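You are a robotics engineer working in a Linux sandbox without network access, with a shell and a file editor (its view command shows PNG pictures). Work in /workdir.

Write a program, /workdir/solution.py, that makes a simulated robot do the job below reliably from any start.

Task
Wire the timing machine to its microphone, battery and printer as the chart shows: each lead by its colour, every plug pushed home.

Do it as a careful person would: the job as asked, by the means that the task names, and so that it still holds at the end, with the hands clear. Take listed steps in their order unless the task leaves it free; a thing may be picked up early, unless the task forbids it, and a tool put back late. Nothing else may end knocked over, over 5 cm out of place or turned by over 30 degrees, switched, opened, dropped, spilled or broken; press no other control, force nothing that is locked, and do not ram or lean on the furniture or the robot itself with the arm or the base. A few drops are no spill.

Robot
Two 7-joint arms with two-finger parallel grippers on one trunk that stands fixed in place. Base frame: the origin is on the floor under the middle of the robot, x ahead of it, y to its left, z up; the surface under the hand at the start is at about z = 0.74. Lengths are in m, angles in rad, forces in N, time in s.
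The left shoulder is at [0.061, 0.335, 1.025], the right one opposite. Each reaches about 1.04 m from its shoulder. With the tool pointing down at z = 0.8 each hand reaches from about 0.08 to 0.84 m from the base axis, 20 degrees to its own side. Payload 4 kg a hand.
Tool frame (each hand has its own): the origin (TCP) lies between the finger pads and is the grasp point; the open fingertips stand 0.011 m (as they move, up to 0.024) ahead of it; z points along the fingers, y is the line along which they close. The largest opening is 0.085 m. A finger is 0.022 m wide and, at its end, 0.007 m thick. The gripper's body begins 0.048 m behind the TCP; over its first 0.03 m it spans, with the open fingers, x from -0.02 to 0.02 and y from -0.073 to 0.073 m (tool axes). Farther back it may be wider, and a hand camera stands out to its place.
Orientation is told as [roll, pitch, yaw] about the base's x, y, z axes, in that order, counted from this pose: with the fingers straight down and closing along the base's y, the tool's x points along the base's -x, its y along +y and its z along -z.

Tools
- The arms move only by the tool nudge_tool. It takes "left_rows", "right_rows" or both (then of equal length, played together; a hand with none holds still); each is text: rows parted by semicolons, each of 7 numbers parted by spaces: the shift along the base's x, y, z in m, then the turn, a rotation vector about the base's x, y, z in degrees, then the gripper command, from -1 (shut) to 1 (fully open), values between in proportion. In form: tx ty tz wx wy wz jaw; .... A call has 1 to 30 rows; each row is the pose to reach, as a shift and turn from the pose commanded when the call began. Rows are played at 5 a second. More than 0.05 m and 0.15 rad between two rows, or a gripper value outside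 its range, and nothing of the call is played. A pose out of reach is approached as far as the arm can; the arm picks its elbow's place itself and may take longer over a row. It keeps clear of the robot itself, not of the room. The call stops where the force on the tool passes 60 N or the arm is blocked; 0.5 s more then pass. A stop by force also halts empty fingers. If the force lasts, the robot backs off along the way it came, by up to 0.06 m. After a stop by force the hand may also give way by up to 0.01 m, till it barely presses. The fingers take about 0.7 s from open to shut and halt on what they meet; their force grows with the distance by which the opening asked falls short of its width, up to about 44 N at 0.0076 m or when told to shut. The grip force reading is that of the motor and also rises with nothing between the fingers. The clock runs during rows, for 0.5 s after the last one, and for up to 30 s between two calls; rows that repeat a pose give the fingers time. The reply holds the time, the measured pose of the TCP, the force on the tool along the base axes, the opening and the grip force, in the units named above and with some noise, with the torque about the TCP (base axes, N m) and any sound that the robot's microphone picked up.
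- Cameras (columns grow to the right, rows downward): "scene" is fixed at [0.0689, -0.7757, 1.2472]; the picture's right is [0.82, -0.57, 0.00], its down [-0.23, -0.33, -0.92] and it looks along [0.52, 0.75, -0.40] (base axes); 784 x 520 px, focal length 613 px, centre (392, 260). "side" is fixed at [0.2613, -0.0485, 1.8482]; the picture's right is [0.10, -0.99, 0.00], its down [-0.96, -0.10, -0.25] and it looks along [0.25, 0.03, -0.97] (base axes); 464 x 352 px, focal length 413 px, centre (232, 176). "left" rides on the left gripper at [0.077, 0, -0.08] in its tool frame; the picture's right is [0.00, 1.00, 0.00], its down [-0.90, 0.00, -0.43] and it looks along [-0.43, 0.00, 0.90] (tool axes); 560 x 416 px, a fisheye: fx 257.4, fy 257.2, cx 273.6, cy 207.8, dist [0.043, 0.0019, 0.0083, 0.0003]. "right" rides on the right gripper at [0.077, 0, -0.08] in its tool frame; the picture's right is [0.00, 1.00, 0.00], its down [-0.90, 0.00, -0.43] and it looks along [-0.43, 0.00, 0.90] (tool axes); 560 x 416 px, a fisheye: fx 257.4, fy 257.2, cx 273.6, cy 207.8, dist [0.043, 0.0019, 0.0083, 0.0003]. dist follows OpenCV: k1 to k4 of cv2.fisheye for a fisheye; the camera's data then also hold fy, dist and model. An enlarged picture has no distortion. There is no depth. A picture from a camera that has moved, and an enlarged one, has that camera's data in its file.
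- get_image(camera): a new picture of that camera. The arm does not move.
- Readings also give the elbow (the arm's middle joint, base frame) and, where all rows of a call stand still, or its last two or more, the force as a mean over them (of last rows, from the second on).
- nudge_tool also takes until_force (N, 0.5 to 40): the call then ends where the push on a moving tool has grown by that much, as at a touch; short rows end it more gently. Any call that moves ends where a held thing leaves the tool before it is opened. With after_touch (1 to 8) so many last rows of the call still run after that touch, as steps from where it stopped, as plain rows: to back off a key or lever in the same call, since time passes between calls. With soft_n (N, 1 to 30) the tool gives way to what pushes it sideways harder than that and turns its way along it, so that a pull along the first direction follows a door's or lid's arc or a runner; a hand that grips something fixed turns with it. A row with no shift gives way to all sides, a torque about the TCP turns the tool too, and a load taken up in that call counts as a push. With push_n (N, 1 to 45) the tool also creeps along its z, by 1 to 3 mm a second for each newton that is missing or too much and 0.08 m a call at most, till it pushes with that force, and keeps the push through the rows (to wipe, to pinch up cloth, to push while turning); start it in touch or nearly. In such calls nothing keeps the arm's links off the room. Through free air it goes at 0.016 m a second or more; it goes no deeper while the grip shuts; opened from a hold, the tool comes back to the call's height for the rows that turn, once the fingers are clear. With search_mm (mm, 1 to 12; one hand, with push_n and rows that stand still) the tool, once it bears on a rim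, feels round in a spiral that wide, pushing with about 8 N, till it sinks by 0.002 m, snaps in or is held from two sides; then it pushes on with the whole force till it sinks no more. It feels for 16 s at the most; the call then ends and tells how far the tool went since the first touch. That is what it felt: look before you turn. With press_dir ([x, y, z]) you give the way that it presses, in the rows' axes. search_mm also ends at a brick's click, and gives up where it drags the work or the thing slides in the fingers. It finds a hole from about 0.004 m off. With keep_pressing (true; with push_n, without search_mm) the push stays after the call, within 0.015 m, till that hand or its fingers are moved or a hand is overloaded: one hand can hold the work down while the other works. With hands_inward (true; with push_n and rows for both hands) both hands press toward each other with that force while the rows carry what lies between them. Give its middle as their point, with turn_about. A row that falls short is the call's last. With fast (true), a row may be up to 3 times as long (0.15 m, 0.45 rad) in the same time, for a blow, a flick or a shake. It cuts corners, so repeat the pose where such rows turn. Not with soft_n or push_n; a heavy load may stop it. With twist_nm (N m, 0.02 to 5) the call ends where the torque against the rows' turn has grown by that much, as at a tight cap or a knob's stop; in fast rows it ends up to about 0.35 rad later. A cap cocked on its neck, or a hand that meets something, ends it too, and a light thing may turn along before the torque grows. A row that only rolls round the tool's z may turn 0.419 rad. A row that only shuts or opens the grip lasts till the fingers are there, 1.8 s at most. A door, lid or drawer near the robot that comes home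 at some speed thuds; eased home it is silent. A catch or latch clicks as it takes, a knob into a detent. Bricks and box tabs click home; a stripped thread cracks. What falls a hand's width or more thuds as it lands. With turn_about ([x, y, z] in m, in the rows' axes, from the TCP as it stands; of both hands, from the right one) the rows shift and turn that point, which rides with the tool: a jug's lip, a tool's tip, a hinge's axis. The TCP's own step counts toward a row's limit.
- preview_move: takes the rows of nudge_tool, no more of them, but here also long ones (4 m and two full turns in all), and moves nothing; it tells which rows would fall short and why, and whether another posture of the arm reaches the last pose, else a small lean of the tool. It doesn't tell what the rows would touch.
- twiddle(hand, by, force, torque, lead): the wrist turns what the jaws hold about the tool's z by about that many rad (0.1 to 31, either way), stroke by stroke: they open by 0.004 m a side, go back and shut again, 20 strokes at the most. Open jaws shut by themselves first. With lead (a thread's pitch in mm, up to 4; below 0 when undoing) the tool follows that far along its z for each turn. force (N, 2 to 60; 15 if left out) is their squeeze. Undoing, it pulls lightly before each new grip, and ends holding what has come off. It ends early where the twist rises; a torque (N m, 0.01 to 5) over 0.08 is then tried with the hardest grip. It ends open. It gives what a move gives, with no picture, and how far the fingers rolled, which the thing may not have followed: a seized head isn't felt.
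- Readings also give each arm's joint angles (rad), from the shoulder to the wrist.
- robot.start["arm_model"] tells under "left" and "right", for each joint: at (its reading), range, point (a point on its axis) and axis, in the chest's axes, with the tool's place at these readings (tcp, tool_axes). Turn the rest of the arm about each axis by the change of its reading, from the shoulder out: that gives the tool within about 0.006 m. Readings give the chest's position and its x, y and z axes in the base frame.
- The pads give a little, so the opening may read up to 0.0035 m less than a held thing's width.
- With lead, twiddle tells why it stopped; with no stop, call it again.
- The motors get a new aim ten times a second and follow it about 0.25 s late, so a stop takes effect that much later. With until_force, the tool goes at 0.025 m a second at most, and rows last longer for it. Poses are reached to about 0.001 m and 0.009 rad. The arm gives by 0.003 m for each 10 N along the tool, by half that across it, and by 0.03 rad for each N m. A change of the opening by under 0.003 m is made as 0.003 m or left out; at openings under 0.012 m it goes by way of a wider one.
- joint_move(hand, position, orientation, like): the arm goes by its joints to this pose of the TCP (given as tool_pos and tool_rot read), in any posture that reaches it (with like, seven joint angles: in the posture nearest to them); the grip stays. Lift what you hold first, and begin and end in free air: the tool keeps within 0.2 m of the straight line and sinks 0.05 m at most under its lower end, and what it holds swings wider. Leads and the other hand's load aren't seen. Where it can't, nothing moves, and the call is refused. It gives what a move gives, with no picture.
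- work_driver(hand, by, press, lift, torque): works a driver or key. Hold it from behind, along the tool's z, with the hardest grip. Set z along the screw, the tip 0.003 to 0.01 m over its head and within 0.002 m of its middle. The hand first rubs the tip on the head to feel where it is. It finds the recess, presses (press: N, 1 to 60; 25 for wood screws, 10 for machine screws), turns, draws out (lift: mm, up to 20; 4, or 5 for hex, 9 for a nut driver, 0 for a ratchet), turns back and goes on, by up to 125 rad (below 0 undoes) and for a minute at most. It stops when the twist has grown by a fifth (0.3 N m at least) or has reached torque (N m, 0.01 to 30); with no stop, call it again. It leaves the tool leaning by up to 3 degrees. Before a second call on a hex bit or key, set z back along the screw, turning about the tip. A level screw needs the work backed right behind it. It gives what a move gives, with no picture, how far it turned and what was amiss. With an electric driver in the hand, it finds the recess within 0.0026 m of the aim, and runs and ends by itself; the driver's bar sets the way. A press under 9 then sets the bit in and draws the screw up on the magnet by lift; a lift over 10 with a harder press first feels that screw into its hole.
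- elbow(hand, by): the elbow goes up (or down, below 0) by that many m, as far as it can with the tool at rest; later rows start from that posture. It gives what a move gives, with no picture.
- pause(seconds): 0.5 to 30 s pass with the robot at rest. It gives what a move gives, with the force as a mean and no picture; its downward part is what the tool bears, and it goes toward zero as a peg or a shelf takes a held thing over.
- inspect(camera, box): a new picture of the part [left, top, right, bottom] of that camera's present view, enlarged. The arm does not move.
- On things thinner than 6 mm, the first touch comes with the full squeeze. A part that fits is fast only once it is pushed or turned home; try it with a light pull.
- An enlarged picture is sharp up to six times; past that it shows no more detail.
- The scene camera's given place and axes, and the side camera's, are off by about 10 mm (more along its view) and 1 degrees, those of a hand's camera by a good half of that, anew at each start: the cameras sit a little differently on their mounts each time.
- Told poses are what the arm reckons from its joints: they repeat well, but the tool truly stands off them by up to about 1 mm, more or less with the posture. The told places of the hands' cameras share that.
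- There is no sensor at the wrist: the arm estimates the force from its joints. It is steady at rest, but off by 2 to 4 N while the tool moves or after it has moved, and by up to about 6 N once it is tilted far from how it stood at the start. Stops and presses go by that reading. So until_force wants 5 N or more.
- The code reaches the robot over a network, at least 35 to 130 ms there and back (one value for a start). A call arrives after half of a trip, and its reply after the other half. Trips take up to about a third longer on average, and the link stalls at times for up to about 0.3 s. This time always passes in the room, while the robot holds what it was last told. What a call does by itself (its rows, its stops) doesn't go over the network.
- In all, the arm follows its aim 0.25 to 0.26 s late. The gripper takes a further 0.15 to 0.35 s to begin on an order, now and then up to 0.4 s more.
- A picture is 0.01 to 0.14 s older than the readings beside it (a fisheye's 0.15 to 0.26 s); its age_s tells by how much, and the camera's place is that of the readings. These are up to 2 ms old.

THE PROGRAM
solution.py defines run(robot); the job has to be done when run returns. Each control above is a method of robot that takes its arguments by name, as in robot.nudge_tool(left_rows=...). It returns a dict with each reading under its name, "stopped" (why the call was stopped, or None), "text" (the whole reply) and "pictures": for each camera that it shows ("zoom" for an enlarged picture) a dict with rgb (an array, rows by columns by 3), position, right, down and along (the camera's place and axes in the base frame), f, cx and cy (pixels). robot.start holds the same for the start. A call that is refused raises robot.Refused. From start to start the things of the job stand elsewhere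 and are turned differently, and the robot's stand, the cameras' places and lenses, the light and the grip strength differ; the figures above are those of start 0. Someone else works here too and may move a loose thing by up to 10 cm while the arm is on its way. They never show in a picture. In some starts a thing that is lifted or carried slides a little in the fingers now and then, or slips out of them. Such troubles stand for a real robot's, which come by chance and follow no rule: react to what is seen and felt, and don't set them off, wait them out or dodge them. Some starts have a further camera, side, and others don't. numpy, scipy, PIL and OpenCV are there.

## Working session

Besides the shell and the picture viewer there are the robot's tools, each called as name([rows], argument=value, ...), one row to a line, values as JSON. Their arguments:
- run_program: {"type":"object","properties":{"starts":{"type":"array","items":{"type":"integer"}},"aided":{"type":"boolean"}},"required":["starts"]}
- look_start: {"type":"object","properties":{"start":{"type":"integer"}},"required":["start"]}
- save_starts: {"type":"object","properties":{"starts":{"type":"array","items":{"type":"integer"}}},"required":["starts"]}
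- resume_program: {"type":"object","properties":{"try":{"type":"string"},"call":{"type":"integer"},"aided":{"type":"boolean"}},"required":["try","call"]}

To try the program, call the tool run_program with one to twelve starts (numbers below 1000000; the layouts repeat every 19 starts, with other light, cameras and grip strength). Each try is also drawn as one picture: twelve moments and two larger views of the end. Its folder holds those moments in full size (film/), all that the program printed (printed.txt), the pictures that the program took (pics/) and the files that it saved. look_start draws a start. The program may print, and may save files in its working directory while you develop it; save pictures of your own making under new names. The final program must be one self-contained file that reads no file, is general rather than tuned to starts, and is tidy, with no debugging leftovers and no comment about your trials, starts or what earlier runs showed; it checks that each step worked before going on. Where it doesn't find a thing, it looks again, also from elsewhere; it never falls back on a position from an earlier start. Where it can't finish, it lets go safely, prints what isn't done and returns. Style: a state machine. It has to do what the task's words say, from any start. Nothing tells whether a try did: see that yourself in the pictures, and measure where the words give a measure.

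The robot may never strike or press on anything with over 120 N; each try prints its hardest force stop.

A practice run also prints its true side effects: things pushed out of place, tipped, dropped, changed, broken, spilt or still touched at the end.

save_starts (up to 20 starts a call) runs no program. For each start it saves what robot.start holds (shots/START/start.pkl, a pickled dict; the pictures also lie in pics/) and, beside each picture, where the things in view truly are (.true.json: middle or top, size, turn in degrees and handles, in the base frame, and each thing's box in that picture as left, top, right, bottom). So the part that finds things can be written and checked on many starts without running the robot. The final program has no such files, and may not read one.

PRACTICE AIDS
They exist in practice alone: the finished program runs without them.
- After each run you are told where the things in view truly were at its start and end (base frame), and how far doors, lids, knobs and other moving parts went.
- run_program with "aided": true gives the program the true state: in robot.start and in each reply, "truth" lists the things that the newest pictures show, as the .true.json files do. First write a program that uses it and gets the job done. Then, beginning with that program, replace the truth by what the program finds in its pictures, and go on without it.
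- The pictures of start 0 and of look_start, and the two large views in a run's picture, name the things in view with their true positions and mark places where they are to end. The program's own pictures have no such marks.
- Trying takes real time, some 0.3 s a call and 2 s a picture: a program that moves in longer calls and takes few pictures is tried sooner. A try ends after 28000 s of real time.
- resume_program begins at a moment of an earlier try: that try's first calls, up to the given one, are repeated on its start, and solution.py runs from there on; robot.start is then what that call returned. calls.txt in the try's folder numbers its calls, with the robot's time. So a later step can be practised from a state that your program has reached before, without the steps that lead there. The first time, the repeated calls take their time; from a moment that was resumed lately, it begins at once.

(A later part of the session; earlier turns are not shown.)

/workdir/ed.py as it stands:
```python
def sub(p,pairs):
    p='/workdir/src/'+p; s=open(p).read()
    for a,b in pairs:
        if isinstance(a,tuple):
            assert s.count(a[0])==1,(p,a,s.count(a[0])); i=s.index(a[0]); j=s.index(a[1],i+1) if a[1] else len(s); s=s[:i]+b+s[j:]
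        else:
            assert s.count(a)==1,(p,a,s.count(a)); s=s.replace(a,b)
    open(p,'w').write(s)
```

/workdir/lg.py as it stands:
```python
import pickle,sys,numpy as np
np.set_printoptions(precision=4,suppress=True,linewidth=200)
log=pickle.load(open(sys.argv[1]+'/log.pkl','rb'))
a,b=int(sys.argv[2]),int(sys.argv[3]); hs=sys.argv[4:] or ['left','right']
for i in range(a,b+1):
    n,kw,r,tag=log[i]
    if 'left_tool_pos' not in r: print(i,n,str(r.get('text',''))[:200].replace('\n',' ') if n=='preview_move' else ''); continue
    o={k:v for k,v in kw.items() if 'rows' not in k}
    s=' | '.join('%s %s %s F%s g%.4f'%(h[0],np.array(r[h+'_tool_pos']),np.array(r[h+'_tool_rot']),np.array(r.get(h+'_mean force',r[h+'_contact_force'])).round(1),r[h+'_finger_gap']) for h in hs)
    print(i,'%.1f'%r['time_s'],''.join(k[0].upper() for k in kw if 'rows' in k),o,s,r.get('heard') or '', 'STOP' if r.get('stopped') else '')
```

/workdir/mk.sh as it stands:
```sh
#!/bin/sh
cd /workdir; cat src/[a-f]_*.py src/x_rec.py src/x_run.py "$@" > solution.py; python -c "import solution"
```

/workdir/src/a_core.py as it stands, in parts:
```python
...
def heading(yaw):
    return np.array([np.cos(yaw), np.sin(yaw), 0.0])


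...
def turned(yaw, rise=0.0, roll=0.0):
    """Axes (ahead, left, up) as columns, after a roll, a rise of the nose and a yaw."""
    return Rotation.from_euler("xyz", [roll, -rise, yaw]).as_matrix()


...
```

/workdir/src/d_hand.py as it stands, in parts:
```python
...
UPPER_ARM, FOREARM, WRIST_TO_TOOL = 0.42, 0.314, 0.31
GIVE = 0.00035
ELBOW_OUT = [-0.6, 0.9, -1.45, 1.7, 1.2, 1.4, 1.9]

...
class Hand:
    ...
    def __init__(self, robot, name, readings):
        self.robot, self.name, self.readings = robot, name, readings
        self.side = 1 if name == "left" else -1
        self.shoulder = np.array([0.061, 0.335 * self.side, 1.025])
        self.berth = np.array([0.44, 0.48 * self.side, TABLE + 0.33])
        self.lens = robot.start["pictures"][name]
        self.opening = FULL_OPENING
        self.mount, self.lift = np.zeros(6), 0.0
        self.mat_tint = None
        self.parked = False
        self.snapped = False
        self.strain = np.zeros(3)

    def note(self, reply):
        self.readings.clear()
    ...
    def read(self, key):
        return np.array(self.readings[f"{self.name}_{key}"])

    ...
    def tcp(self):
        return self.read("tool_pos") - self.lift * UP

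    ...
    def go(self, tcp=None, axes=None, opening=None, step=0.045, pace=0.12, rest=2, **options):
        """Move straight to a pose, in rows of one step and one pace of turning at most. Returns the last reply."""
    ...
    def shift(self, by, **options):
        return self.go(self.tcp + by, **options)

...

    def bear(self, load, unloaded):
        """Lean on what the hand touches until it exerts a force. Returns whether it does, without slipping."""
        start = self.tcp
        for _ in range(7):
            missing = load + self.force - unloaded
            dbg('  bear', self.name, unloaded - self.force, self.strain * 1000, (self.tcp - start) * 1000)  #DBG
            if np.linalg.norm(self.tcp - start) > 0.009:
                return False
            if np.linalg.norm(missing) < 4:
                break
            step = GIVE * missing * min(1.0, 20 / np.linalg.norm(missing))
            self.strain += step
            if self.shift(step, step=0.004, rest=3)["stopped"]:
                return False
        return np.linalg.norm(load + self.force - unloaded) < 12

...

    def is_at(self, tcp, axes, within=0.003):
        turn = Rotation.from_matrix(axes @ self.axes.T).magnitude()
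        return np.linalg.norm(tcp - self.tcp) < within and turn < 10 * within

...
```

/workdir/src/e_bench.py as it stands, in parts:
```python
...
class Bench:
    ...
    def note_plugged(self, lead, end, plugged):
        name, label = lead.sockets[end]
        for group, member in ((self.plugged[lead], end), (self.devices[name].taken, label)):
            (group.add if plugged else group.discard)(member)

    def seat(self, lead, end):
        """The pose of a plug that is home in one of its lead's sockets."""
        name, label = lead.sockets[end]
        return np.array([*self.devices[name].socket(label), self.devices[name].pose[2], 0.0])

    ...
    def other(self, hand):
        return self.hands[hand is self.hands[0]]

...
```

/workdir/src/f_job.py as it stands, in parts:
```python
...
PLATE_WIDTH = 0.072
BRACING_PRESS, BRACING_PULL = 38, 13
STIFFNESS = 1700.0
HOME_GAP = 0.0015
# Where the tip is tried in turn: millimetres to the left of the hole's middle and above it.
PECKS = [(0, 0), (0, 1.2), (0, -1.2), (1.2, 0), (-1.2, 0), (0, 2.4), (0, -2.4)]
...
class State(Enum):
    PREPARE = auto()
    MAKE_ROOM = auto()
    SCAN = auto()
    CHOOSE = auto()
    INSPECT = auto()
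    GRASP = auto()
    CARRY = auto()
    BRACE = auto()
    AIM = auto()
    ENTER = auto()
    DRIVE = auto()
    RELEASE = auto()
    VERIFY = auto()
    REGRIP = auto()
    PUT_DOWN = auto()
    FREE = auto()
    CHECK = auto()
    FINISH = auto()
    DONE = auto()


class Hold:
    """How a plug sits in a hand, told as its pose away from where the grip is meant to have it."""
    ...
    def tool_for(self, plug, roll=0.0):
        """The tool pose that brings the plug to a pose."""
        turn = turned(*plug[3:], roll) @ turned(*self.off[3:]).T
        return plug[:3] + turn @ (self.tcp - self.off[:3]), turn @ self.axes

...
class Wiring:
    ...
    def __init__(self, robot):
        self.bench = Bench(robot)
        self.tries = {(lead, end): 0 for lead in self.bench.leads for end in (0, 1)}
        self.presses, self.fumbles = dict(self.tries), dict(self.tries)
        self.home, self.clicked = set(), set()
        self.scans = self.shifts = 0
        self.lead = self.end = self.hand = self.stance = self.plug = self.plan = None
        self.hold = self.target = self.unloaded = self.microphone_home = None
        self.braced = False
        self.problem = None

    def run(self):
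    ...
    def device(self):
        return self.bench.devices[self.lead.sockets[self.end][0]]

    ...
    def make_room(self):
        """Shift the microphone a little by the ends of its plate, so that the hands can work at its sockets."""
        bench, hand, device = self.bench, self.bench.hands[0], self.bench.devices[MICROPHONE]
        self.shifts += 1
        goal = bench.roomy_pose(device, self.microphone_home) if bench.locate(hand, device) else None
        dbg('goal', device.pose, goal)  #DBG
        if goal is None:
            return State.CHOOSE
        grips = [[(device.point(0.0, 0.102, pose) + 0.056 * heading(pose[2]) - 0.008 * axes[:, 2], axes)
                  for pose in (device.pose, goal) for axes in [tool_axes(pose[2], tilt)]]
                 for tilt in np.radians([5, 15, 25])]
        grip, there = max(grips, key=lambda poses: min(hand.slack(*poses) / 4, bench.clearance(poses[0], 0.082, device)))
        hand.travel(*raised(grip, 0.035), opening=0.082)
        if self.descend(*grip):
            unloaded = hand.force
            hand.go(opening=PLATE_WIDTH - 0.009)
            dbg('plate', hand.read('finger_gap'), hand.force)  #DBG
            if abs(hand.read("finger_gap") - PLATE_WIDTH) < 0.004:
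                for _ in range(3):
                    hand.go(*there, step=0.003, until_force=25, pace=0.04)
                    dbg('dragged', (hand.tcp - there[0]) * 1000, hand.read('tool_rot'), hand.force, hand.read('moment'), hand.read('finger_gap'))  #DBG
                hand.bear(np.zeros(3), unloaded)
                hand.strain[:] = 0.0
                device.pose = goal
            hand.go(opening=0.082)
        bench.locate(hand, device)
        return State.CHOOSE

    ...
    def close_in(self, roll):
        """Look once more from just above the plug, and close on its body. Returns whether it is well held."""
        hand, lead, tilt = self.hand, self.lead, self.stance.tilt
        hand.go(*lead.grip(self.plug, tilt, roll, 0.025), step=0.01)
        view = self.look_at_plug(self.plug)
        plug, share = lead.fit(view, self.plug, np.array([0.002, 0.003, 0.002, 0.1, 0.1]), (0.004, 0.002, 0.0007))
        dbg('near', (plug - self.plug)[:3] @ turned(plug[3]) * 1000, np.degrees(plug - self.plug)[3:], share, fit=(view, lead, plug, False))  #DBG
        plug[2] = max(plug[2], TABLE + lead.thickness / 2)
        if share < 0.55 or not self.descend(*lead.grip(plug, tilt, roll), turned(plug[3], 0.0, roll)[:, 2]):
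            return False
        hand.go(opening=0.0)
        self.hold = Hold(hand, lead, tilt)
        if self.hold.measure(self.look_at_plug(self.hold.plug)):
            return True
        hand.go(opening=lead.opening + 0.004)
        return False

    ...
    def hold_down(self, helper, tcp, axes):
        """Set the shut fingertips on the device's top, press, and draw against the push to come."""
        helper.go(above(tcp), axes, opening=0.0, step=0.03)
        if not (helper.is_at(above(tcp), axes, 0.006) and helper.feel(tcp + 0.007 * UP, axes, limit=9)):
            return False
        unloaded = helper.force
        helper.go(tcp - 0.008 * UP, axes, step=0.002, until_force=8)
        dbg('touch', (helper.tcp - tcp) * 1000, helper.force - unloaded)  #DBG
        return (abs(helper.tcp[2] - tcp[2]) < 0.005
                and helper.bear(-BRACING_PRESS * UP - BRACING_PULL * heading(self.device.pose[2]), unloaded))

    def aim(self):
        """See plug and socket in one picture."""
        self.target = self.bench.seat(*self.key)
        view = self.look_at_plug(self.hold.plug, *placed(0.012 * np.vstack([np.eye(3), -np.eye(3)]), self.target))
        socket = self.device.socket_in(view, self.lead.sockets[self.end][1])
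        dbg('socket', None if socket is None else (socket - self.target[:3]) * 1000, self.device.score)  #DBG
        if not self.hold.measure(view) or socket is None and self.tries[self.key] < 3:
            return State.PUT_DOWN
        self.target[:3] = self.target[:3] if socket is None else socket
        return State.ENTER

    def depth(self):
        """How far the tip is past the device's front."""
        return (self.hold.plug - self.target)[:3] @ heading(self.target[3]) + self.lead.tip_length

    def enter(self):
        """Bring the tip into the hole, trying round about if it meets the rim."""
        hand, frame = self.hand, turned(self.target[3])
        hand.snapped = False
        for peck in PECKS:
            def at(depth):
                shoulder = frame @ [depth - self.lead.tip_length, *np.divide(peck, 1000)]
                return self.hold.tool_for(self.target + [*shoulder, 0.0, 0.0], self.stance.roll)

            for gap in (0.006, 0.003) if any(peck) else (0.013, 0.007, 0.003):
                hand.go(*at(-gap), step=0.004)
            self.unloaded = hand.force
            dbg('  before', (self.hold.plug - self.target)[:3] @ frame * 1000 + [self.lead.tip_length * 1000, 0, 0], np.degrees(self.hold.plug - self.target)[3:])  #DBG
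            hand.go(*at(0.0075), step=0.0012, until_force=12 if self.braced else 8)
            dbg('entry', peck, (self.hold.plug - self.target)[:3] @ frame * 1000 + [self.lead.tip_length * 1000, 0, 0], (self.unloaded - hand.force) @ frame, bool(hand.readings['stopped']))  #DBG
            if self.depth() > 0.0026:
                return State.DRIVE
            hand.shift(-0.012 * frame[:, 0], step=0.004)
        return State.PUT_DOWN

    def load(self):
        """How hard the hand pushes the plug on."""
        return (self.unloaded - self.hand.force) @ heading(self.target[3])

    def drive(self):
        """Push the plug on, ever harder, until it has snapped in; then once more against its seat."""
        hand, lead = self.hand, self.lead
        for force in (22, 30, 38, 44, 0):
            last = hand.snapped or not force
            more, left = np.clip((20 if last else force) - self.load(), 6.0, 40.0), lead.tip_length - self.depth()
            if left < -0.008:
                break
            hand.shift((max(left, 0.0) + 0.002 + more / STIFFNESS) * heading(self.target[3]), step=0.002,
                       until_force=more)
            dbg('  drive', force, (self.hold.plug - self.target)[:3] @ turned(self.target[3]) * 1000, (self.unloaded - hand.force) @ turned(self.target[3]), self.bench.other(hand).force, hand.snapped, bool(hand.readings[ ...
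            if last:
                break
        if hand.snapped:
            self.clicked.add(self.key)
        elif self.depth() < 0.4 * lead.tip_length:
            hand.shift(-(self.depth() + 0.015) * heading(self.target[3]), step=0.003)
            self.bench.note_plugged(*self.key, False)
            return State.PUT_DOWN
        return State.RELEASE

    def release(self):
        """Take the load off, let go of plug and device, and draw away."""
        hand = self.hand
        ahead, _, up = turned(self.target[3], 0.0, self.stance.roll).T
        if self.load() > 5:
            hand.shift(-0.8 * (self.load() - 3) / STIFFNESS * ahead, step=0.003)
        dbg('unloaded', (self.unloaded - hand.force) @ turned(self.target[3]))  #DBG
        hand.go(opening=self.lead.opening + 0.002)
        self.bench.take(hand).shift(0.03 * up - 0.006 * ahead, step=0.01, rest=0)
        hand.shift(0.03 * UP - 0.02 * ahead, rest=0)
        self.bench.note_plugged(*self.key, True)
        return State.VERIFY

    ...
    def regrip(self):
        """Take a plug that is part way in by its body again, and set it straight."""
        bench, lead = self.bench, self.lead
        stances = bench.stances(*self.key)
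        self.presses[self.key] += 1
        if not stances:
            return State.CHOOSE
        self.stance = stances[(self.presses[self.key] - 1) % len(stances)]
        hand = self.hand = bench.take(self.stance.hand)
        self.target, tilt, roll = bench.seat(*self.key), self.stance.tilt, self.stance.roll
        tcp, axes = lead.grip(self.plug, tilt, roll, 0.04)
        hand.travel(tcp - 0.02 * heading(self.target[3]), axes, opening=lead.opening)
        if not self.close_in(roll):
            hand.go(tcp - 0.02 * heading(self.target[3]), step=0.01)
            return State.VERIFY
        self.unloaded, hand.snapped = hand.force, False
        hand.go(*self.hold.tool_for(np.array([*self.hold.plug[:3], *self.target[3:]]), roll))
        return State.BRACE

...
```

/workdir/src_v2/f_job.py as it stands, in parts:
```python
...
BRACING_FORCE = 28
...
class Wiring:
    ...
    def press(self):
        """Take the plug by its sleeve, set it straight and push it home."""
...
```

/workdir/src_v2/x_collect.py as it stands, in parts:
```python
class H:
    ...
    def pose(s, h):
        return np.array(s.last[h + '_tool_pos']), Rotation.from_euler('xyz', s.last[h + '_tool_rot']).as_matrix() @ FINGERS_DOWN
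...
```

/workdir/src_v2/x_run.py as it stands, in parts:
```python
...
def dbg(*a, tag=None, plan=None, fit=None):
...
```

```bash
cd /workdir && python3 - <<'E'
from ed import sub
sub('d_hand.py',[
("GIVE = 0.00035\n","GIVE = 0.0004\n"),
("        self.strain = np.zeros(3)\n\n    def note","        self.pressing = None\n\n    def note"),
(("    def bear(self, load, unloaded):","    def is_at("),'''    def press(self, direction, force):
        """Lean on what the hand touches, and keep doing so. Returns whether it does, without slipping."""
        start, self.pressing = self.tcp, direction.tolist()
        self.go(rest=7, push_n=force, press_dir=self.pressing, keep_pressing=True)
        dbg('  press', self.name, self.read('contact_force'), (self.tcp - start) * 1000, self.readings['stopped'])  #DBG
        return -self.read("contact_force") @ direction > 0.6 * force and np.linalg.norm(self.tcp - start) < 0.008

    def relax(self):
        """Stop leaning."""
        if self.pressing:
            start = self.tcp  #DBG
            self.go(rest=7, push_n=4, press_dir=self.pressing)
            dbg('  relax', self.name, self.read('contact_force'), (self.tcp - start) * 1000)  #DBG
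            self.pressing = None

    def ease(self, unloaded):
        """Give way to what the hand holds, until the force on it reads about as it did without a load."""
        for _ in range(4):
            if np.linalg.norm(self.force - unloaded) > 5:
                self.shift(GIVE * (self.force - unloaded), step=0.005, rest=3)

'''),
])
sub('f_job.py',[
("BRACING_PRESS, BRACING_PULL = 38, 13\nSTIFFNESS = 1700.0\n","BRACING_FORCE, BRACING_SLANT = 42, np.radians(21)\nMOST_PUSH = 40\n"),
("        bench, hand, device = self.bench, self.bench.hands[0], self.bench.devices[MICROPHONE]\n",
 "        bench, device = self.bench, self.bench.devices[MICROPHONE]\n        hand = self.hand = bench.hands[0]\n"),
("                hand.bear(np.zeros(3), unloaded)\n                hand.strain[:] = 0.0\n","                hand.ease(unloaded)\n"),
("        hand.go(opening=0.0)\n        self.hold = Hold(hand, lead, tilt)\n","        self.unloaded = hand.force\n        hand.go(opening=0.0)\n        self.hold = Hold(hand, lead, tilt)\n"),
(("        unloaded = helper.force\n        helper.go(tcp - 0.008","    def aim("),'''        helper.go(tcp - 0.008 * UP, axes, step=0.002, until_force=8)
        dbg('touch', (helper.tcp - tcp) * 1000)  #DBG
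        slant = -np.cos(BRACING_SLANT) * UP - np.sin(BRACING_SLANT) * heading(self.device.pose[2])
        return abs(helper.tcp[2] - tcp[2]) < 0.005 and helper.press(slant, BRACING_FORCE)

'''),
(("    def load(self):","        if hand.snapped:\n            self.clicked"),'''    def drive(self):
        """Push the plug on in short steps, giving way to side loads, until it has snapped in and bears on its seat."""
        hand, lead, ahead = self.hand, self.lead, heading(self.target[3])
        enough = MOST_PUSH
        for _ in range(22):
            push = (self.unloaded - hand.force) @ ahead
            side = hand.force - self.unloaded + push * ahead
            dbg('  drive', (self.hold.plug - self.target)[:3] @ turned(self.target[3]) * 1000, (self.unloaded - hand.force) @ turned(self.target[3]), self.bench.other(hand).force, hand.snapped, hand.readings['stopped'])  #DBG
            if hand.snapped:
                enough = min(enough, max(push, 14) + 7)
            if push > enough and np.linalg.norm(side) < 6 or self.depth() > lead.tip_length + 0.005:
                break
            hand.shift(0.004 * (push <= enough) * ahead + GIVE * side, step=0.002, rest=3)
        hand.ease(self.unloaded - 3 * ahead)
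'''),
("        if self.load() > 5:\n            hand.shift(-0.8 * (self.load() - 3) / STIFFNESS * ahead, step=0.003)\n",""),
('"""Take the load off, let go of plug and device, and draw away."""','"""Let go of plug and device, and draw away."""'),
("        self.unloaded, hand.snapped = hand.force, False\n","        hand.snapped = False\n"),
])
E
./mk.sh; grep -v "survey\|^[0-9]* search\|np.float\|descend\| locate \|  bear\|  drive\|  before\|touch\|unloaded\|held\|near\|== \(CARRY\|AIM\|ENTER\|DRIVE\|RELEASE\|VERIFY\|BRACE\|CHOOSE\|GRASP\)" runs/011_start0/dbg.txt | awk '$1>310' | cut -c1-150
```

```text
323 examine yellow 0 [-4.132 -0.575  0.111] [0.013 0.013] 1.0000
323 == INSPECT blue 0 left
328 overhead [ 0.54   0.147  0.746 -0.218  0.   ] 0.8768 False
328 == FREE blue 0 left
328 free [ 0.54   0.147  0.746 -0.218  0.   ] [ 0.598  0.184  0.746 -0.218  0.   ] 21
329 free by left [0.488 0.16  0.746] -0.2527 0.0000 0.0140 0.0000
335 relay gap 0.002
340 == INSPECT blue 1 right
348 overhead [ 0.523  0.066  0.746 -0.564  0.   ] 1.0000 True
349 stance right [20.  0.] 12
361 carried True 0.015 [-0.534  0.713 -0.055] [0.6  1.15 2.64]
372 brace True [-0.025  0.075  0.142] [ 0.186 -0.214 -0.959] [-0.089 -0.976  0.201]
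372 braced
373 socket [-0.027  0.43  -0.05 ] 0.9900
377 entry (0, 0) [ 4.77   0.025 -0.348] [5.284 1.709 0.02 ] False
390 examine blue 1 [ 0.865 -0.395 -0.091] [ 0.037 -0.021] 1.0000
390 == INSPECT blue 0 left
397 overhead [0.597 0.185 0.746 0.238 0.   ] 1.0000 True
398 stance left [34.  0.] 9
412 carried True 0.015 [ 0.302 -0.298 -0.209] [ 1.88 -0.95 -0.3 ]
422 brace False [0.024 0.057 0.114] [ 0.302  0.597 -0.743] [0.336 0.663 0.669]
436 brace False [-0.024  0.057  0.114] [ 0.547  0.385 -0.743] [0.608 0.428 0.669]
440 NOT BRACED
441 socket None 0.6179
441 == PUT_DOWN blue 0 left
444 == INSPECT red 1 left
450 overhead [ 0.547 -0.062  0.745  0.277  0.   ] 1.0000 True
451 stance left [20.  0.] 12
463 carried True 0.011 [-0.04   0.119  0.178] [ 1.9  -0.39  0.68]
474 brace True [-0.026  0.085  0.07 ] [ 0.069  0.417 -0.906] [0.149 0.894 0.423]
474 braced
475 socket [-0.048  0.527 -0.041] 0.9574
479 entry (0, 0) [ 3.729 -0.503 -0.005] [ 7.402 -0.571 -1.82 ] False
494 examine red 1 [0.417 0.095 0.126] [0.007 0.016] 1.0000
494 == INSPECT red 0 right
499 overhead [0.523 0.028 0.745 0.881 0.   ] 1.0000 True
500 stance right [27.  0.] 12
512 carried True 0.011 [ 0.538  0.301 -0.123] [1.26 1.33 3.96]
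523 brace True [0.025 0.075 0.142] [ 0.234 -0.161 -0.959] [-0.565 -0.825 -0.   ]
523 braced
524 socket [0.097 0.059 0.302] 0.9834
528 entry (0, 0) [3.321 0.108 0.357] [ 8.46   1.479 -2.6  ] False
540 examine red 0 [0.664 0.13  0.01 ] [-0.002  0.026] 1.0000
540 == INSPECT white 1 left
547 overhead [ 0.546 -0.217  0.745 -0.048  0.   ] 0.9344 True
548 stance left [34.  0.] 12
560 carried True 0.016 [-0.277 -0.143 -0.188] [ 0.96  0.62 -1.04]
571 brace True [-0.024  0.078  0.094] [ 0.139 -0.005 -0.99 ] [-0.675  0.732 -0.098]
571 braced
572 socket [-0.099 -0.103 -0.398] 0.9309
576 entry (0, 0) [ 3.738 -0.504  0.104] [10.005 -4.679 -2.81 ] False
592 examine white 1 [-0.445  0.151  0.15 ] [ 0.01  -0.007] 1.0000
592 == INSPECT green 1 right
597 overhead [ 0.482 -0.328  0.745  0.18   0.   ] 1.0000 True
598 stance right [20.  0.] 2
610 carried True 0.011 [0.24  0.171 0.155] [-0.09  0.92  1.47]
619 brace False [0.024 0.078 0.094] [ 0.45  -0.627 -0.636] [0.837 0.047 0.546]
632 brace False [-0.004  0.078  0.094] [ 0.45  -0.627 -0.636] [0.837 0.047 0.546]
637 NOT BRACED
638 socket [ 0.055  0.294 -0.011] 0.9834
642 entry (0, 0) [ 4.693 -0.147  0.412] [ 7.326  1.726 -1.89 ] False
652 examine green 1 [0.645 0.212 0.023] [-0.045  0.016] 1.0000
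652 == INSPECT blue 0 left
659 overhead [0.66  0.231 0.746 0.25  0.   ] 1.0000 True
660 stance left [34.  0.] 9
672 carried True 0.015 [-0.215 -0.129 -0.432] [1.76 0.4  1.25]
682 brace False [0.024 0.057 0.114] [ 0.302  0.597 -0.743] [0.336 0.663 0.669]
696 brace False [-0.024  0.057  0.114] [ 0.547  0.385 -0.743] [0.608 0.428 0.669]
700 NOT BRACED
701 socket [-0.015  0.227 -0.341] 0.9130
705 entry (0, 0) [ 5.021 -0.298  0.086] [ 4.922  1.132 -0.98 ] False
715 examine blue 0 [-3.002  0.213  0.016] [-0.061 -0.   ] 0.8819
715 == REGRIP blue 0 left
715 == INSPECT white 0 left
720 overhead [ 0.556 -0.118  0.745  0.884  0.   ] 0.9000 False
720 == FREE white 0 left
720 free [ 0.556 -0.118  0.745  0.884  0.   ] [ 0.563 -0.077  0.745  0.3    0.   ] 18
721 free by left [ 0.522 -0.16   0.745] 0.9105 0.0000 0.0140 0.0000
727 relay gap 0.003
732 == SCAN white 0 left
737 == INSPECT white 0 left
744 overhead [ 0.547 -0.056  0.745  0.926 -0.   ] 1.0000 True
745 stance left [27.  0.] 12
757 carried True 0.016 [ 0.421  0.167 -0.212] [ 1.94 -2.42  0.53]
768 brace True [0.075 0.075 0.142] [ 0.214  0.187 -0.959] [-0.657  0.754  0.   ]
768 braced
769 socket [-0.199 -0.767 -0.385] 0.9601
773 entry (0, 0) [ 1.715 -0.69   0.308] [ 7.67  -4.373 -4.97 ] False
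777 entry (0, 1.2) [ 1.92  -0.563  0.507] [11.018 -3.816 -2.71 ] True
781 entry (0, -1.2) [ 1.7   -0.499  0.196] [10.939 -3.956 -5.   ] True
785 entry (1.2, 0) [ 2.224 -0.018  0.132] [ 0.686  1.872 -1.53 ] True
789 entry (-1.2, 0) [-0.068 -1.41   0.225] [ 0.311 -0.549  0.14 ] True
793 entry (0, 2.4) [ 2.387 -0.273  1.98 ] [10.093 -1.418 -2.57 ] False
797 entry (0, -2.4) [ 0.221 -0.23  -2.488] [10.927 -3.356 -3.71 ] True
798 == PUT_DOWN white 0 left
807 == INSPECT green 0 right
810 overhead [ 0.462 -0.229  0.745  1.313  0.   ] 1.0000 True
810 == FREE green 0 right
810 free [ 0.462 -0.229  0.745  1.313  0.   ] [ 0.476 -0.219  0.746  0.3    0.   ] 29
811 free by right [ 0.458 -0.243  0.745] 1.3134 3.1416 0.0200 0.0000
817 relay gap 0.011
822 == INSPECT green 0 left
830 overhead [ 0.486 -0.207  0.745  0.998  0.   ] 0.9919 True
830 == INSPECT white 0 left
835 overhead [ 0.598 -0.025  0.745  0.71  -0.   ] 1.0000 True
836 stance left [27.  0.] 12
848 carried True 0.016 [-0.135 -0.082 -0.503] [ 1.23 -1.84 -0.51]
859 brace True [0.075 0.075 0.142] [ 0.214  0.187 -0.959] [-0.657  0.754  0.   ]
859 braced
860 socket [-0.123  0.28  -0.344] 0.9521
864 entry (0, 0) [ 2.267 -0.767  0.375] [ 9.953 -1.876 -4.05 ] False
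868 entry (0, 1.2) [ 2.273 -0.707  0.584] [10.16   0.024 -1.35 ] False
872 entry (0, -1.2) [ 1.887 -0.606 -0.695] [ 2.897  1.88  -1.18 ] True
876 entry (1.2, 0) [ 2.326 -0.079 -0.546] [ 6.296 -4.003 -3.31 ] False
880 entry (-1.2, 0) [ 1.918 -0.698 -0.37 ] [ 8.084 -4.619 -3.87 ] False
884 entry (0, 2.4) [ 0.002 -0.077  2.824] [ 3.075 -1.401 -1.36 ] True
888 entry (0, -2.4) [ 2.259 -0.701 -1.618] [ 0.889 -0.313 -1.57 ] True
889 == PUT_DOWN white 0 left
895 == INSPECT green 0 right
903 overhead [ 0.487 -0.205  0.745  0.993  0.   ] 1.0000 True
904 stance right [20.  0.] 12
916 carried True 0.011 [ 0.066 -0.279 -0.044] [1.48 0.12 2.78]
926 brace False [0.026 0.085 0.07 ] [ 0.262 -0.486 -0.834] [ 0.395 -0.734  0.552]
940 brace False [-0.004  0.085  0.07 ] [ 0.284 -0.313 -0.906] [-0.092 -0.95   0.299]
945 NOT BRACED
946 socket [ 0.019 -0.072  0.027] 0.9396
950 entry (0, 0) [3.457 0.082 0.094] [ 7.538 -0.422 -3.25 ] True
960 examine green 0 [-3.742  0.129 -0.016] [-0.057  0.038] 1.0000
960 == REGRIP green 0 right
983 brace True [0.026 0.085 0.07 ] [ 0.115  0.26  -0.959] [-0.372  0.906  0.201]
983 braced
999 not followed battery None
999 NOT LOCATED battery
1001 not followed battery None
1001 NOT LOCATED battery
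1003 not followed battery None
1003 NOT LOCATED battery
1016 examine green 0 [-3.379  0.149 -0.088] [-0.048  0.034] 1.0000
1016 == REGRIP green 0 left
1039 brace True [0.036 0.085 0.07 ] [ 0.226  0.172 -0.959] [-0.606  0.795  0.   ]
1039 braced
1055 examine green 0 [ 0.229 -0.182  0.038] [-0.016  0.025] 1.0000
1055 [(6.5, 'white', 0)]
1055 == INSPECT white 0 left
1062 overhead [ 0.604 -0.028  0.745  0.895 -0.   ] 1.0000 True
1063 stance left [27.  0.] 12
1075 carried True 0.016 [ 0.358  0.372 -0.771] [ 4.34 -0.75 -0.26]
1085 brace True [0.075 0.075 0.142] [ 0.215  0.186 -0.959] [-0.655  0.756  0.   ]
1085 braced
1086 socket [-0.237  0.018 -0.607] 0.9521
1090 entry (0, 0) [ 1.97  -0.508  0.387] [ 2.045 -0.901  1.51 ] True
1094 entry (0, 1.2) [ 1.912 -0.329  0.431] [ 7.641 -1.613 -3.06 ] False
1098 entry (0, -1.2) [ 2.066 -0.336 -0.216] [10.96  -1.771 -4.   ] True
Traceback (most recent call last):
  File "solution.py", line 1765, in run
    w.run()
    ~~~~~^^
  File "solution.py", line 1243, in run
    state = getattr(self, state.name.lower())()
  File "solution.py", line 1537, in enter
    hand.go(*at(-gap), step=0.004)
    ~~~~~~~^^^^^^^^^^^^^^^^^^^^^^^
  File "solution.py", line 728, in go
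    reply = self.robot.nudge_tool(**{f"{self.name}_rows": rows}, **options)
  File "solution.py", line 1735, in g
    if len(s.log) > _CAP: raise RuntimeError('call cap')
                          ^^^^^^^^^^^^^^^^^^^^^^^^^^^^^^
RuntimeError: call cap
```

```bash
cd /workdir && python3 - <<'E'
from ed import sub
sub('f_job.py',[
("        self.braced = False\n        self.problem = None\n","        self.braced, self.pecks = False, []\n        self.problem = None\n"),
("        self.target[:3] = self.target[:3] if socket is None else socket\n","        self.target[:3] = self.target[:3] if socket is None else socket\n        self.pecks = list(PECKS)\n"),
(("    def enter(self):","    def drive(self):"),'''    def enter(self):
        """Bring the tip into the hole, trying round about if it meets the rim."""
        if not self.pecks:
            return State.PUT_DOWN
        hand, frame, peck = self.hand, turned(self.target[3]), self.pecks.pop(0)

        def at(depth):
            shoulder = frame @ [depth - self.lead.tip_length, *np.divide(peck, 1000)]
            return self.hold.tool_for(self.target + [*shoulder, 0.0, 0.0], self.stance.roll)

        for gap in (0.006, 0.003) if any(peck) else (0.013, 0.007, 0.003):
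            hand.go(*at(-gap), step=0.004)
        self.unloaded, hand.snapped = hand.force, False
        dbg('  before', (self.hold.plug - self.target)[:3] @ frame * 1000 + [self.lead.tip_length * 1000, 0, 0], np.degrees(self.hold.plug - self.target)[3:])  #DBG
        hand.go(*at(max(0.0075, 0.4 * self.lead.tip_length)), step=0.0012, rest=3, until_force=12 if self.braced else 8)
        dbg('entry', peck, (self.hold.plug - self.target)[:3] @ frame * 1000 + [self.lead.tip_length * 1000, 0, 0], (self.unloaded - hand.force) @ frame, bool(hand.readings['stopped']))  #DBG
        return State.DRIVE if self.depth() > 0.0012 else State.DRAW_BACK

    def draw_back(self):
        """Take a tip that did not go in off the device's front."""
        self.hand.ease(self.unloaded)
        self.hand.shift(-(self.depth() + 0.010) * heading(self.target[3]), step=0.003)
        self.bench.note_plugged(*self.key, False)
        return State.ENTER

'''),
(("        hand.ease(self.unloaded - 3 * ahead)\n","    def release("),'''        if hand.snapped:
            self.clicked.add(self.key)
        return State.RELEASE if hand.snapped or self.depth() > 0.5 * lead.tip_length else State.DRAW_BACK

'''),
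("        dbg('unloaded',","        hand.ease(self.unloaded - 3 * ahead)\n        dbg('unloaded',"),
('"""Let go of plug and device, and draw away."""','"""Take the load off, let go of plug and device, and draw away."""'),
("    DRIVE = auto()\n","    DRAW_BACK = auto()\n    DRIVE = auto()\n"),
("        hand.snapped = False\n        hand.go(*self.hold.tool_for(np","        hand.snapped, self.pecks = False, []\n        hand.go(*self.hold.tool_for(np"),
])
E
./mk.sh; python3 -c "import ast;ast.parse(open('/workdir/solution.py').read())"; grep -v "survey\|^[0-9]* search\|np.float\|descend\| locate \|  bear\|  drive\|  before\|touch\|unloaded\|held\|near\|braced\|brace True\|carried True\|== \(CARRY\|AIM\|ENTER\|DRIVE\|RELEASE\|VERIFY\|BRACE\|CHOOSE\|GRASP\)" runs/011_start3/dbg.txt | awk '$1>75' | cut -c1-130
```

```text
76 stance left [20.  0.] 12
100 socket [-0.074  0.611 -0.191] 0.9229
104 entry (0, 0) [ 4.319 -0.19   0.182] [ 5.64  -1.199 -5.45 ] False
117 examine green 0 [0.066 0.081 0.035] [-0.025  0.026] 1.0000
117 == INSPECT green 1 left
122 overhead [ 0.563 -0.175  0.745 -0.383  0.   ] 0.9486 True
123 stance left [20.  0.] 12
147 socket [-0.074 -0.189 -0.09 ] 0.9720
151 entry (0, 0) [ 3.597 -0.126  0.487] [ 7.458 -3.447 -3.92 ] False
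167 examine green 1 [0.177 0.08  0.081] [-0.028  0.018] 1.0000
167 == INSPECT white 0 right
172 overhead [ 0.55   0.114  0.745  0.158 -0.   ] 0.8875 True
173 stance right [27.  0.] 12
196 socket [0.334 0.6   0.891] 0.9607
200 entry (0, 0) [ 2.447 -0.028 -0.104] [-1.723  0.678  0.92 ] True
204 entry (0, 1.2) [2.29  0.116 1.526] [-0.044  0.209  0.11 ] True
208 entry (0, -1.2) [ 2.027  0.35  -0.32 ] [-4.269 -0.12   0.38 ] True
212 entry (1.2, 0) [-0.225  0.766  0.437] [-1.49   1.603 -2.32 ] True
216 entry (-1.2, 0) [ 2.801 -0.08   0.156] [ 6.901  2.179 -1.84 ] False
230 examine white 0 [-3.491  0.671 -0.105] [-0.058  0.052] 1.0000
230 == REGRIP white 0 right
249 examine white 0 [-2.575  0.476 -0.059] [-0.015  0.043] 1.0000
249 == REGRIP white 0 right
287 examine white 0 [0.307 0.387 0.007] [-0.003  0.01 ] 0.9609
287 == INSPECT white 1 left
292 overhead [ 0.553  0.032  0.745  0.089 -0.   ] 0.8582 True
293 stance left [20.  0.] 12
317 socket [-0.201 -0.183 -0.335] 0.9532
321 entry (0, 0) [ 3.014 -0.584 -0.021] [ 9.571 -3.772 -1.34 ] False
337 examine white 1 [-0.229 -0.222  0.102] [ 0.007 -0.006] 1.0000
337 == INSPECT red 1 right
342 overhead [0.574 0.067 0.745 0.408 0.   ] 1.0000 True
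343 stance right [20.  0.] 12
366 brace False [-0.026  0.085  0.07 ] [ 0.109 -0.087 -0.99 ] [ 0.106 -0.99   0.098]
382 socket [0.365 0.237 0.835] 0.8820
386 entry (0, 0) [ 3.155 -0.019 -0.072] [ 9.969  1.205 -4.14 ] False
399 not followed battery None
399 NOT LOCATED battery
401 not followed battery None
401 NOT LOCATED battery
404 examine red 1 [-4.539 -0.428  0.149] [0.052 0.03 ] 1.0000
404 == REGRIP red 1 right
427 brace False [-0.026  0.085  0.07 ] [ 0.168  0.388 -0.906] [-0.394  0.869  0.299]
442 brace False [0.004 0.085 0.07 ] [ 0.173  0.226 -0.959] [-0.15   0.968  0.201]
446 NOT BRACED
455 not followed battery None
455 NOT LOCATED battery
457 not followed battery None
457 NOT LOCATED battery
459 not followed battery None
459 NOT LOCATED battery
464 examine red 1 [-3.555 -0.475  0.069] [0.031 0.038] 1.0000
464 == REGRIP red 1 left
484 brace False [-0.026  0.085  0.07 ] [ 0.172  0.386 -0.906] [-0.385  0.873  0.299]
498 brace False [0.004 0.085 0.07 ] [ 0.175  0.224 -0.959] [-0.139  0.97   0.201]
502 NOT BRACED
511 examine red 1 [ 0.127 -0.322  0.124] [0.027 0.038] 1.0000
511 == INSPECT red 0 right
518 overhead [0.549 0.155 0.745 0.473 0.   ] 1.0000 True
519 stance right [27.  0.] 12
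542 socket [ 0.19  -0.146  0.557] 0.9807
546 entry (0, 0) [2.544 0.43  0.447] [ 9.059  4.074 -1.66 ] False
550 entry (0, 1.2) [2.255 0.884 1.039] [ 9.096  2.711 -2.07 ] False
554 entry (0, -1.2) [-0.891  1.52  -1.325] [-0.663 -1.561  0.98 ] True
558 entry (1.2, 0) [ 2.225  0.917 -0.673] [10.419  4.692 -1.27 ] False
562 entry (-1.2, 0) [ 2.254 -0.091 -0.114] [ 8.457  4.262 -1.27 ] False
566 entry (0, 2.4) [2.558 0.437 1.866] [ 6.993  2.278 -2.7  ] False
570 entry (0, -2.4) [-1.064  1.08  -3.39 ] [ 1.24  -0.668 -0.26 ] True
571 == PUT_DOWN red 0 right
577 == INSPECT red 0 right
583 overhead [0.603 0.17  0.745 0.355 0.   ] 1.0000 True
584 stance right [27.  0.] 12
607 socket [ 0.273 -0.068  0.812] 0.9829
611 entry (0, 0) [ 2.532  0.099 -0.533] [ 7.018  1.479 -3.01 ] False
615 entry (0, 1.2) [2.63  0.058 1.376] [ 8.158 -0.227 -0.97 ] False
630 examine red 0 [-3.579  0.811 -0.105] [-0.025  0.038] 1.0000
630 == REGRIP red 0 right
667 examine red 0 [ 0.326 -0.061 -0.038] [-0.013  0.025] 1.0000
667 == INSPECT yellow 0 left
672 overhead [ 0.471  0.332  0.746 -0.316  0.   ] 1.0000 True
673 stance left [27.  0.] 6
695 brace False [0.024 0.057 0.114] [ 0.379  0.672 -0.636] [-0.395  0.739  0.546]
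699 NOT BRACED
700 socket [-0.011 -0.328 -0.051] 0.9613
704 entry (0, 0) [ 7.688 -0.108  0.011] [-0.095 -0.926  0.71 ] False
713 examine yellow 0 [-10.221  -0.472  -0.014] [0.017 0.005] 1.0000
713 == REGRIP yellow 0 left
733 brace False [0.024 0.057 0.114] [ 0.538  0.553 -0.636] [-0.194  0.815  0.546]
737 NOT BRACED
746 examine yellow 0 [-9.691 -0.43   0.008] [0.015 0.004] 1.0000
746 == REGRIP yellow 0 left
766 brace False [0.024 0.057 0.114] [ 0.545  0.546 -0.636] [-0.183  0.818  0.546]
770 NOT BRACED
779 examine yellow 0 [-9.567 -0.305  0.   ] [0.016 0.002] 1.0000
779 == REGRIP yellow 0 left
799 brace False [0.024 0.057 0.114] [ 0.74   0.432 -0.515] [-0.042  0.794  0.606]
803 NOT BRACED
812 not followed microphone None
812 NOT LOCATED microphone
814 not followed microphone None
814 NOT LOCATED microphone
816 not followed microphone None
816 NOT LOCATED microphone
821 examine yellow 0 [-8.705 -0.487 -0.007] [0.018 0.002] 1.0000
821 == MAKE_ROOM yellow 0 left
823 goal [ 0.691  0.395 -0.088  0.   ] [ 0.616  0.398 -0.046  0.   ]
829 plate 0.072 [ 1.13  0.26 -0.98]
831 dragged [ 5.574 -0.52  10.301] [-0.004 -0.457 -0.049] [ 8.61 -0.84 12.04] [-0.1   0.14 -0.15] 0.072
832 dragged [ 4.474 -0.72   9.101] [ 0.002 -0.458 -0.044] [12.88 -0.95 21.66] [-0.01 -0.27 -0.16] 0.072
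833 dragged [-1.526 -0.22  -1.199] [ 0.002 -0.428 -0.047] [10.14 -0.95 21.96] [ 0.04  0.   -0.15] 0.071
843 not followed microphone None
843 == MAKE_ROOM yellow 0 left
845 goal [ 0.66   0.396 -0.052  0.   ] [ 0.616  0.398 -0.046  0.   ]
851 plate 0.072 [ 1.76 -1.22 -0.76]
852 dragged [ 8.074 -0.72  10.801] [ 0.    -0.47  -0.047] [11.95 -0.17 10.  ] [-0.06 -0.21 -0.56] 0.072
853 dragged [ 0.874 -0.22   7.301] [ 0.007 -0.444 -0.043] [11.67 -0.68 21.61] [ 0.18 -0.21 -0.18] 0.072
854 dragged [ 0.274 -0.22   0.201] [ 0.    -0.431 -0.045] [11.18 -0.52 22.36] [ 0.16  0.02 -0.16] 0.071
864 not followed microphone None
864 NOT LOCATED microphone
866 not followed microphone None
866 == MAKE_ROOM yellow 0 left
868 goal [ 0.655  0.397 -0.058  0.   ] [ 0.616  0.398 -0.046  0.   ]
874 plate 0.072 [ 0.56 -0.97  0.24]
875 dragged [ 7.574 -0.12   9.401] [-0.002 -0.468 -0.045] [12.42 -0.52  7.96] [ 0.19 -0.23  0.13] 0.072
876 dragged [ 1.874  0.28  10.201] [ 0.006 -0.448 -0.045] [12.74  1.02 21.24] [ 0.02 -0.18 -0.03] 0.072
877 dragged [0.474 0.58  0.001] [ 0.002 -0.433 -0.047] [12.05  1.   22.43] [ 0.23 -0.12 -0.08] 0.071
887 not followed microphone None
887 == INSPECT yellow 1 right
894 overhead [ 0.447  0.245  0.746 -1.56   0.   ] 1.0000 True
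894 == FREE yellow 1 right
894 free [ 0.447  0.245  0.746 -1.56   0.   ] [ 0.466  0.24   0.746 -0.3    0.   ] 15
895 free by right [0.446 0.259 0.746] -1.5596 0.0000 0.0220 0.0000
901 relay gap 0.013
906 == INSPECT blue 0 left
914 overhead [ 0.572  0.356  0.746 -0.374  0.   ] 1.0000 True
915 stance left [27.  0.] 1
937 brace False [0.024 0.057 0.114] [ 0.396  0.662 -0.636] [-0.376  0.749  0.546]
941 NOT BRACED
942 socket [-0.011  0.046 -0.042] 0.9445
946 entry (0, 0) [ 4.695  0.076 -0.337] [ 4.212 -2.08   1.25 ] False
955 examine blue 0 [-3.562  0.173 -0.09 ] [-0.077 -0.036] 0.7907
955 == REGRIP blue 0 left
965 NOT BRACED
974 examine blue 0 [-3.907  0.08  -0.111] [-0.061 -0.025] 0.7907
974 == REGRIP blue 0 left
984 NOT BRACED
993 examine blue 0 [-3.528  0.171 -0.025] [-0.066 -0.029] 0.8359
993 == REGRIP blue 0 left
993 == INSPECT blue 1 left
998 overhead [ 0.572  0.25   0.746 -0.637  0.001] 0.9323 True
999 stance left [34.  0.] 12
1009 FELT left [0.552 0.266 0.827] [0.552 0.265 0.835] [ 1.  -0.6 -1.2]
1010 carried False 0. [-46.536  40.09   39.723] [ 0.76  0.25 -0.4 ]
1011 == SCAN blue 1 left
1014 == INSPECT blue 1 left
1019 overhead [ 0.59   0.245  0.746 -0.652  0.   ] 1.0000 True
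1020 stance left [34.  0.] 12
1043 brace False [-0.025  0.045  0.142] [ 0.356  0.422 -0.834] [-0.538 -0.637 -0.552]
1056 brace False [0.005 0.045 0.142] [ 0.447  0.323 -0.834] [-0.676 -0.488 -0.552]
1068 brace False [-0.025  0.075  0.142] [ 0.432  0.511 -0.743] [0.479 0.568 0.669]
1071 NOT BRACED
1072 socket [-0.052  0.181 -0.177] 0.9791
1076 entry (0, 0) [ 5.566 -0.013 -0.009] [ 3.161 -0.719  0.43 ] False
1086 examine blue 1 [-0.371 -0.17  -0.092] [-0.    -0.019] 1.0000
1086 [(14.0, 'yellow', 1)]
1086 == INSPECT yellow 1 left
1089 overhead [ 0.471  0.248  0.746 -1.159  0.   ] 1.0000 True
1089 == FREE yellow 1 left
1089 free [ 0.471  0.248  0.746 -1.159  0.   ] [ 0.484  0.237  0.746 -0.3    0.   ] 29
1090 free by left [0.465 0.261 0.746] -1.1590 0.0000 0.0220 -0.2094
1096 relay gap 0.013
Traceback (most recent call last):
  File "solution.py", line 1765, in run
    w.run()
    ~~~~~^^
  File "solution.py", line 1243, in run
    state = getattr(self, state.name.lower())()
  File "solution.py", line 1662, in free
    self.relay(poses, opening, goal)
    ~~~~~~~~~~^^^^^^^^^^^^^^^^^^^^^^
  File "solution.py", line 1696, in relay
    hand.go(opening=opening + 0.002)
    ~~~~~~~^^^^^^^^^^^^^^^^^^^^^^^^^
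  File "solution.py", line 728, in go
    reply = self.robot.nudge_tool(**{f"{self.name}_rows": rows}, **options)
  File "solution.py", line 1735, in g
    if len(s.log) > _CAP: raise RuntimeError('call cap')
                          ^^^^^^^^^^^^^^^^^^^^^^^^^^^^^^
RuntimeError: call cap
```

```bash
cd /workdir && python3 lg.py runs/011_start3 822 846 left | cut -c1-170; sed -n 1,400p runs/011_start3/printed.txt | tail -5; grep -n "microphone" runs/011_start3/dbg.txt | awk -F: '{print $2}' | awk '$1>800' | cut -c1-140 | head -20
```

```text
822 1369.6 L {} l [0.5998 0.3972 0.9302] [ 0.    -0.349 -0.087] F[ 1.5  0.2 -0.8] g0.0851  
823 inspect 
824 1372.0 L {} l [0.7429 0.391  0.9309] [ 0.002 -0.44  -0.094] F[ 1.   0.4 -0.4] g0.0823  
825 1373.3 L {} l [0.743  0.3901 0.884 ] [ 0.    -0.435 -0.085] F[ 0.2 -0.1 -1.3] g0.0823  
826 1374.5 L {} l [0.743  0.3902 0.8842] [ 0.    -0.435 -0.085] F[-0.4 -0.  -1.1] g0.0823  
827 1377.0 L {'until_force': 9} l [0.7426 0.3911 0.8552] [ 0.    -0.435 -0.094] F[ 1.4  1.1 -1.5] g0.0823  
828 1379.0 L {'until_force': 7} l [0.7441 0.3902 0.849 ] [ 0.    -0.436 -0.086] F[ 1.3  0.4 -0.8] g0.0823  
829 1380.5 L {} l [0.7441 0.39   0.8489] [ 0.002 -0.436 -0.086] F[ 1.1  0.3 -1. ] g0.0720  
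830 1383.7 L {'until_force': 25} l [0.7133 0.3929 0.8588] [-0.002 -0.469 -0.068] F[12.4 -0.4  7.8] g0.0720  
831 1387.2 L {'until_force': 25} l [0.6745 0.3949 0.8595] [-0.004 -0.457 -0.049] F[ 8.6 -0.8 12. ] g0.0720  
832 1388.9 L {'until_force': 25} l [0.6734 0.3947 0.8583] [ 0.002 -0.458 -0.044] F[12.9 -1.  21.7] g0.0720  
833 1390.7 L {'until_force': 25} l [0.6674 0.3952 0.848 ] [ 0.002 -0.428 -0.047] F[10.1 -1.  22. ] g0.0715  
834 1392.2 L {} l [0.6673 0.3952 0.848 ] [ 0.002 -0.422 -0.047] F[10.  -0.4 12.8] g0.0715  
835 1393.8 L {} l [0.6682 0.3952 0.8478] [ 0.002 -0.412 -0.049] F[ 7.8 -1.2  6. ] g0.0715  
836 1395.1 L {} l [0.669  0.395  0.8478] [ 0.002 -0.403 -0.049] F[6.5 0.4 3.6] g0.0715  
837 1396.5 L {} l [0.6706 0.3949 0.8477] [ 0.002 -0.396 -0.049] F[ 4.9 -0.4  3. ] g0.0715  
838 1397.8 L {} l [0.671  0.3948 0.8477] [ 0.002 -0.395 -0.051] F[ 5.3 -0.9  0.4] g0.0715  
839 1399.2 L {} l [0.6717 0.395  0.8476] [ 0.001 -0.391 -0.051] F[ 3.7 -0.3 -0.1] g0.0715  
840 1400.7 L {} l [0.6708 0.3954 0.8467] [-0.002 -0.4   -0.04 ] F[ 2.2  0.4 -0.4] g0.0823  
841 1401.8 L {} l [0.6704 0.3954 0.9305] [-0.002 -0.4   -0.04 ] F[ 1.1  0.5 -1. ] g0.0823  
842 1403.7 L {} l [0.5251 0.3958 0.9288] [-0.004 -0.349 -0.045] F[ 1.4 -0.2 -0.9] g0.0851  
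843 inspect 
844 1406.2 L {} l [0.5683 0.395  0.9304] [ 0.005 -0.347 -0.056] F[ 2.   0.4 -1. ] g0.0851  
845 inspect 
846 1407.9 L {} l [0.7119 0.3926 0.9298] [ 0.    -0.431 -0.049] F[-0.1  0.5 -1.8] g0.0823  
  File "solution.py", line 1735, in g
    if len(s.log) > _CAP: raise RuntimeError('call cap')
                          ^^^^^^^^^^^^^^^^^^^^^^^^^^^^^^
RuntimeError: call cap

812 not followed microphone None
812 NOT LOCATED microphone
814 not followed microphone None
814 NOT LOCATED microphone
816 not followed microphone None
816 NOT LOCATED microphone
818 search 0.1200 microphone 0.7200 [ 0.688  0.393 -0.059  0.001]
820 locate microphone 3 [ 0.691  0.395 -0.089  0.   ] [  3.288   1.82  -30.006   0.007] 0.9639 0.1962
823 locate microphone 3 [ 0.691  0.395 -0.088  0.   ] [-0.607  0.334  0.954  0.004] 0.9650 0.1322
843 not followed microphone None
843 locate microphone 3 [ 0.66   0.396 -0.052  0.   ] [43.356 -2.264 -6.204  0.005] 0.9693 0.1481
845 locate microphone 3 [ 0.66   0.396 -0.052  0.   ] [-0.209  0.403 -0.131  0.005] 0.9741 0.1612
864 not followed microphone None
864 NOT LOCATED microphone
866 not followed microphone None
866 locate microphone 3 [ 0.655  0.396 -0.058  0.   ] [ 39.046  -2.025 -12.175   0.009] 0.9667 0.2316
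868 locate microphone 3 [ 0.655  0.397 -0.058  0.   ] [-0.216  1.    -0.137  0.005] 0.9753 0.1456
887 not followed microphone None
887 locate microphone 3 [ 0.652  0.397 -0.056  0.   ] [ 35.3    -0.903 -10.862   0.008] 0.9687 0.2352
911 locate microphone 3 [ 0.651  0.397 -0.055  0.   ] [-0.376  0.081  0.925  0.007] 0.9736 0.2082
```

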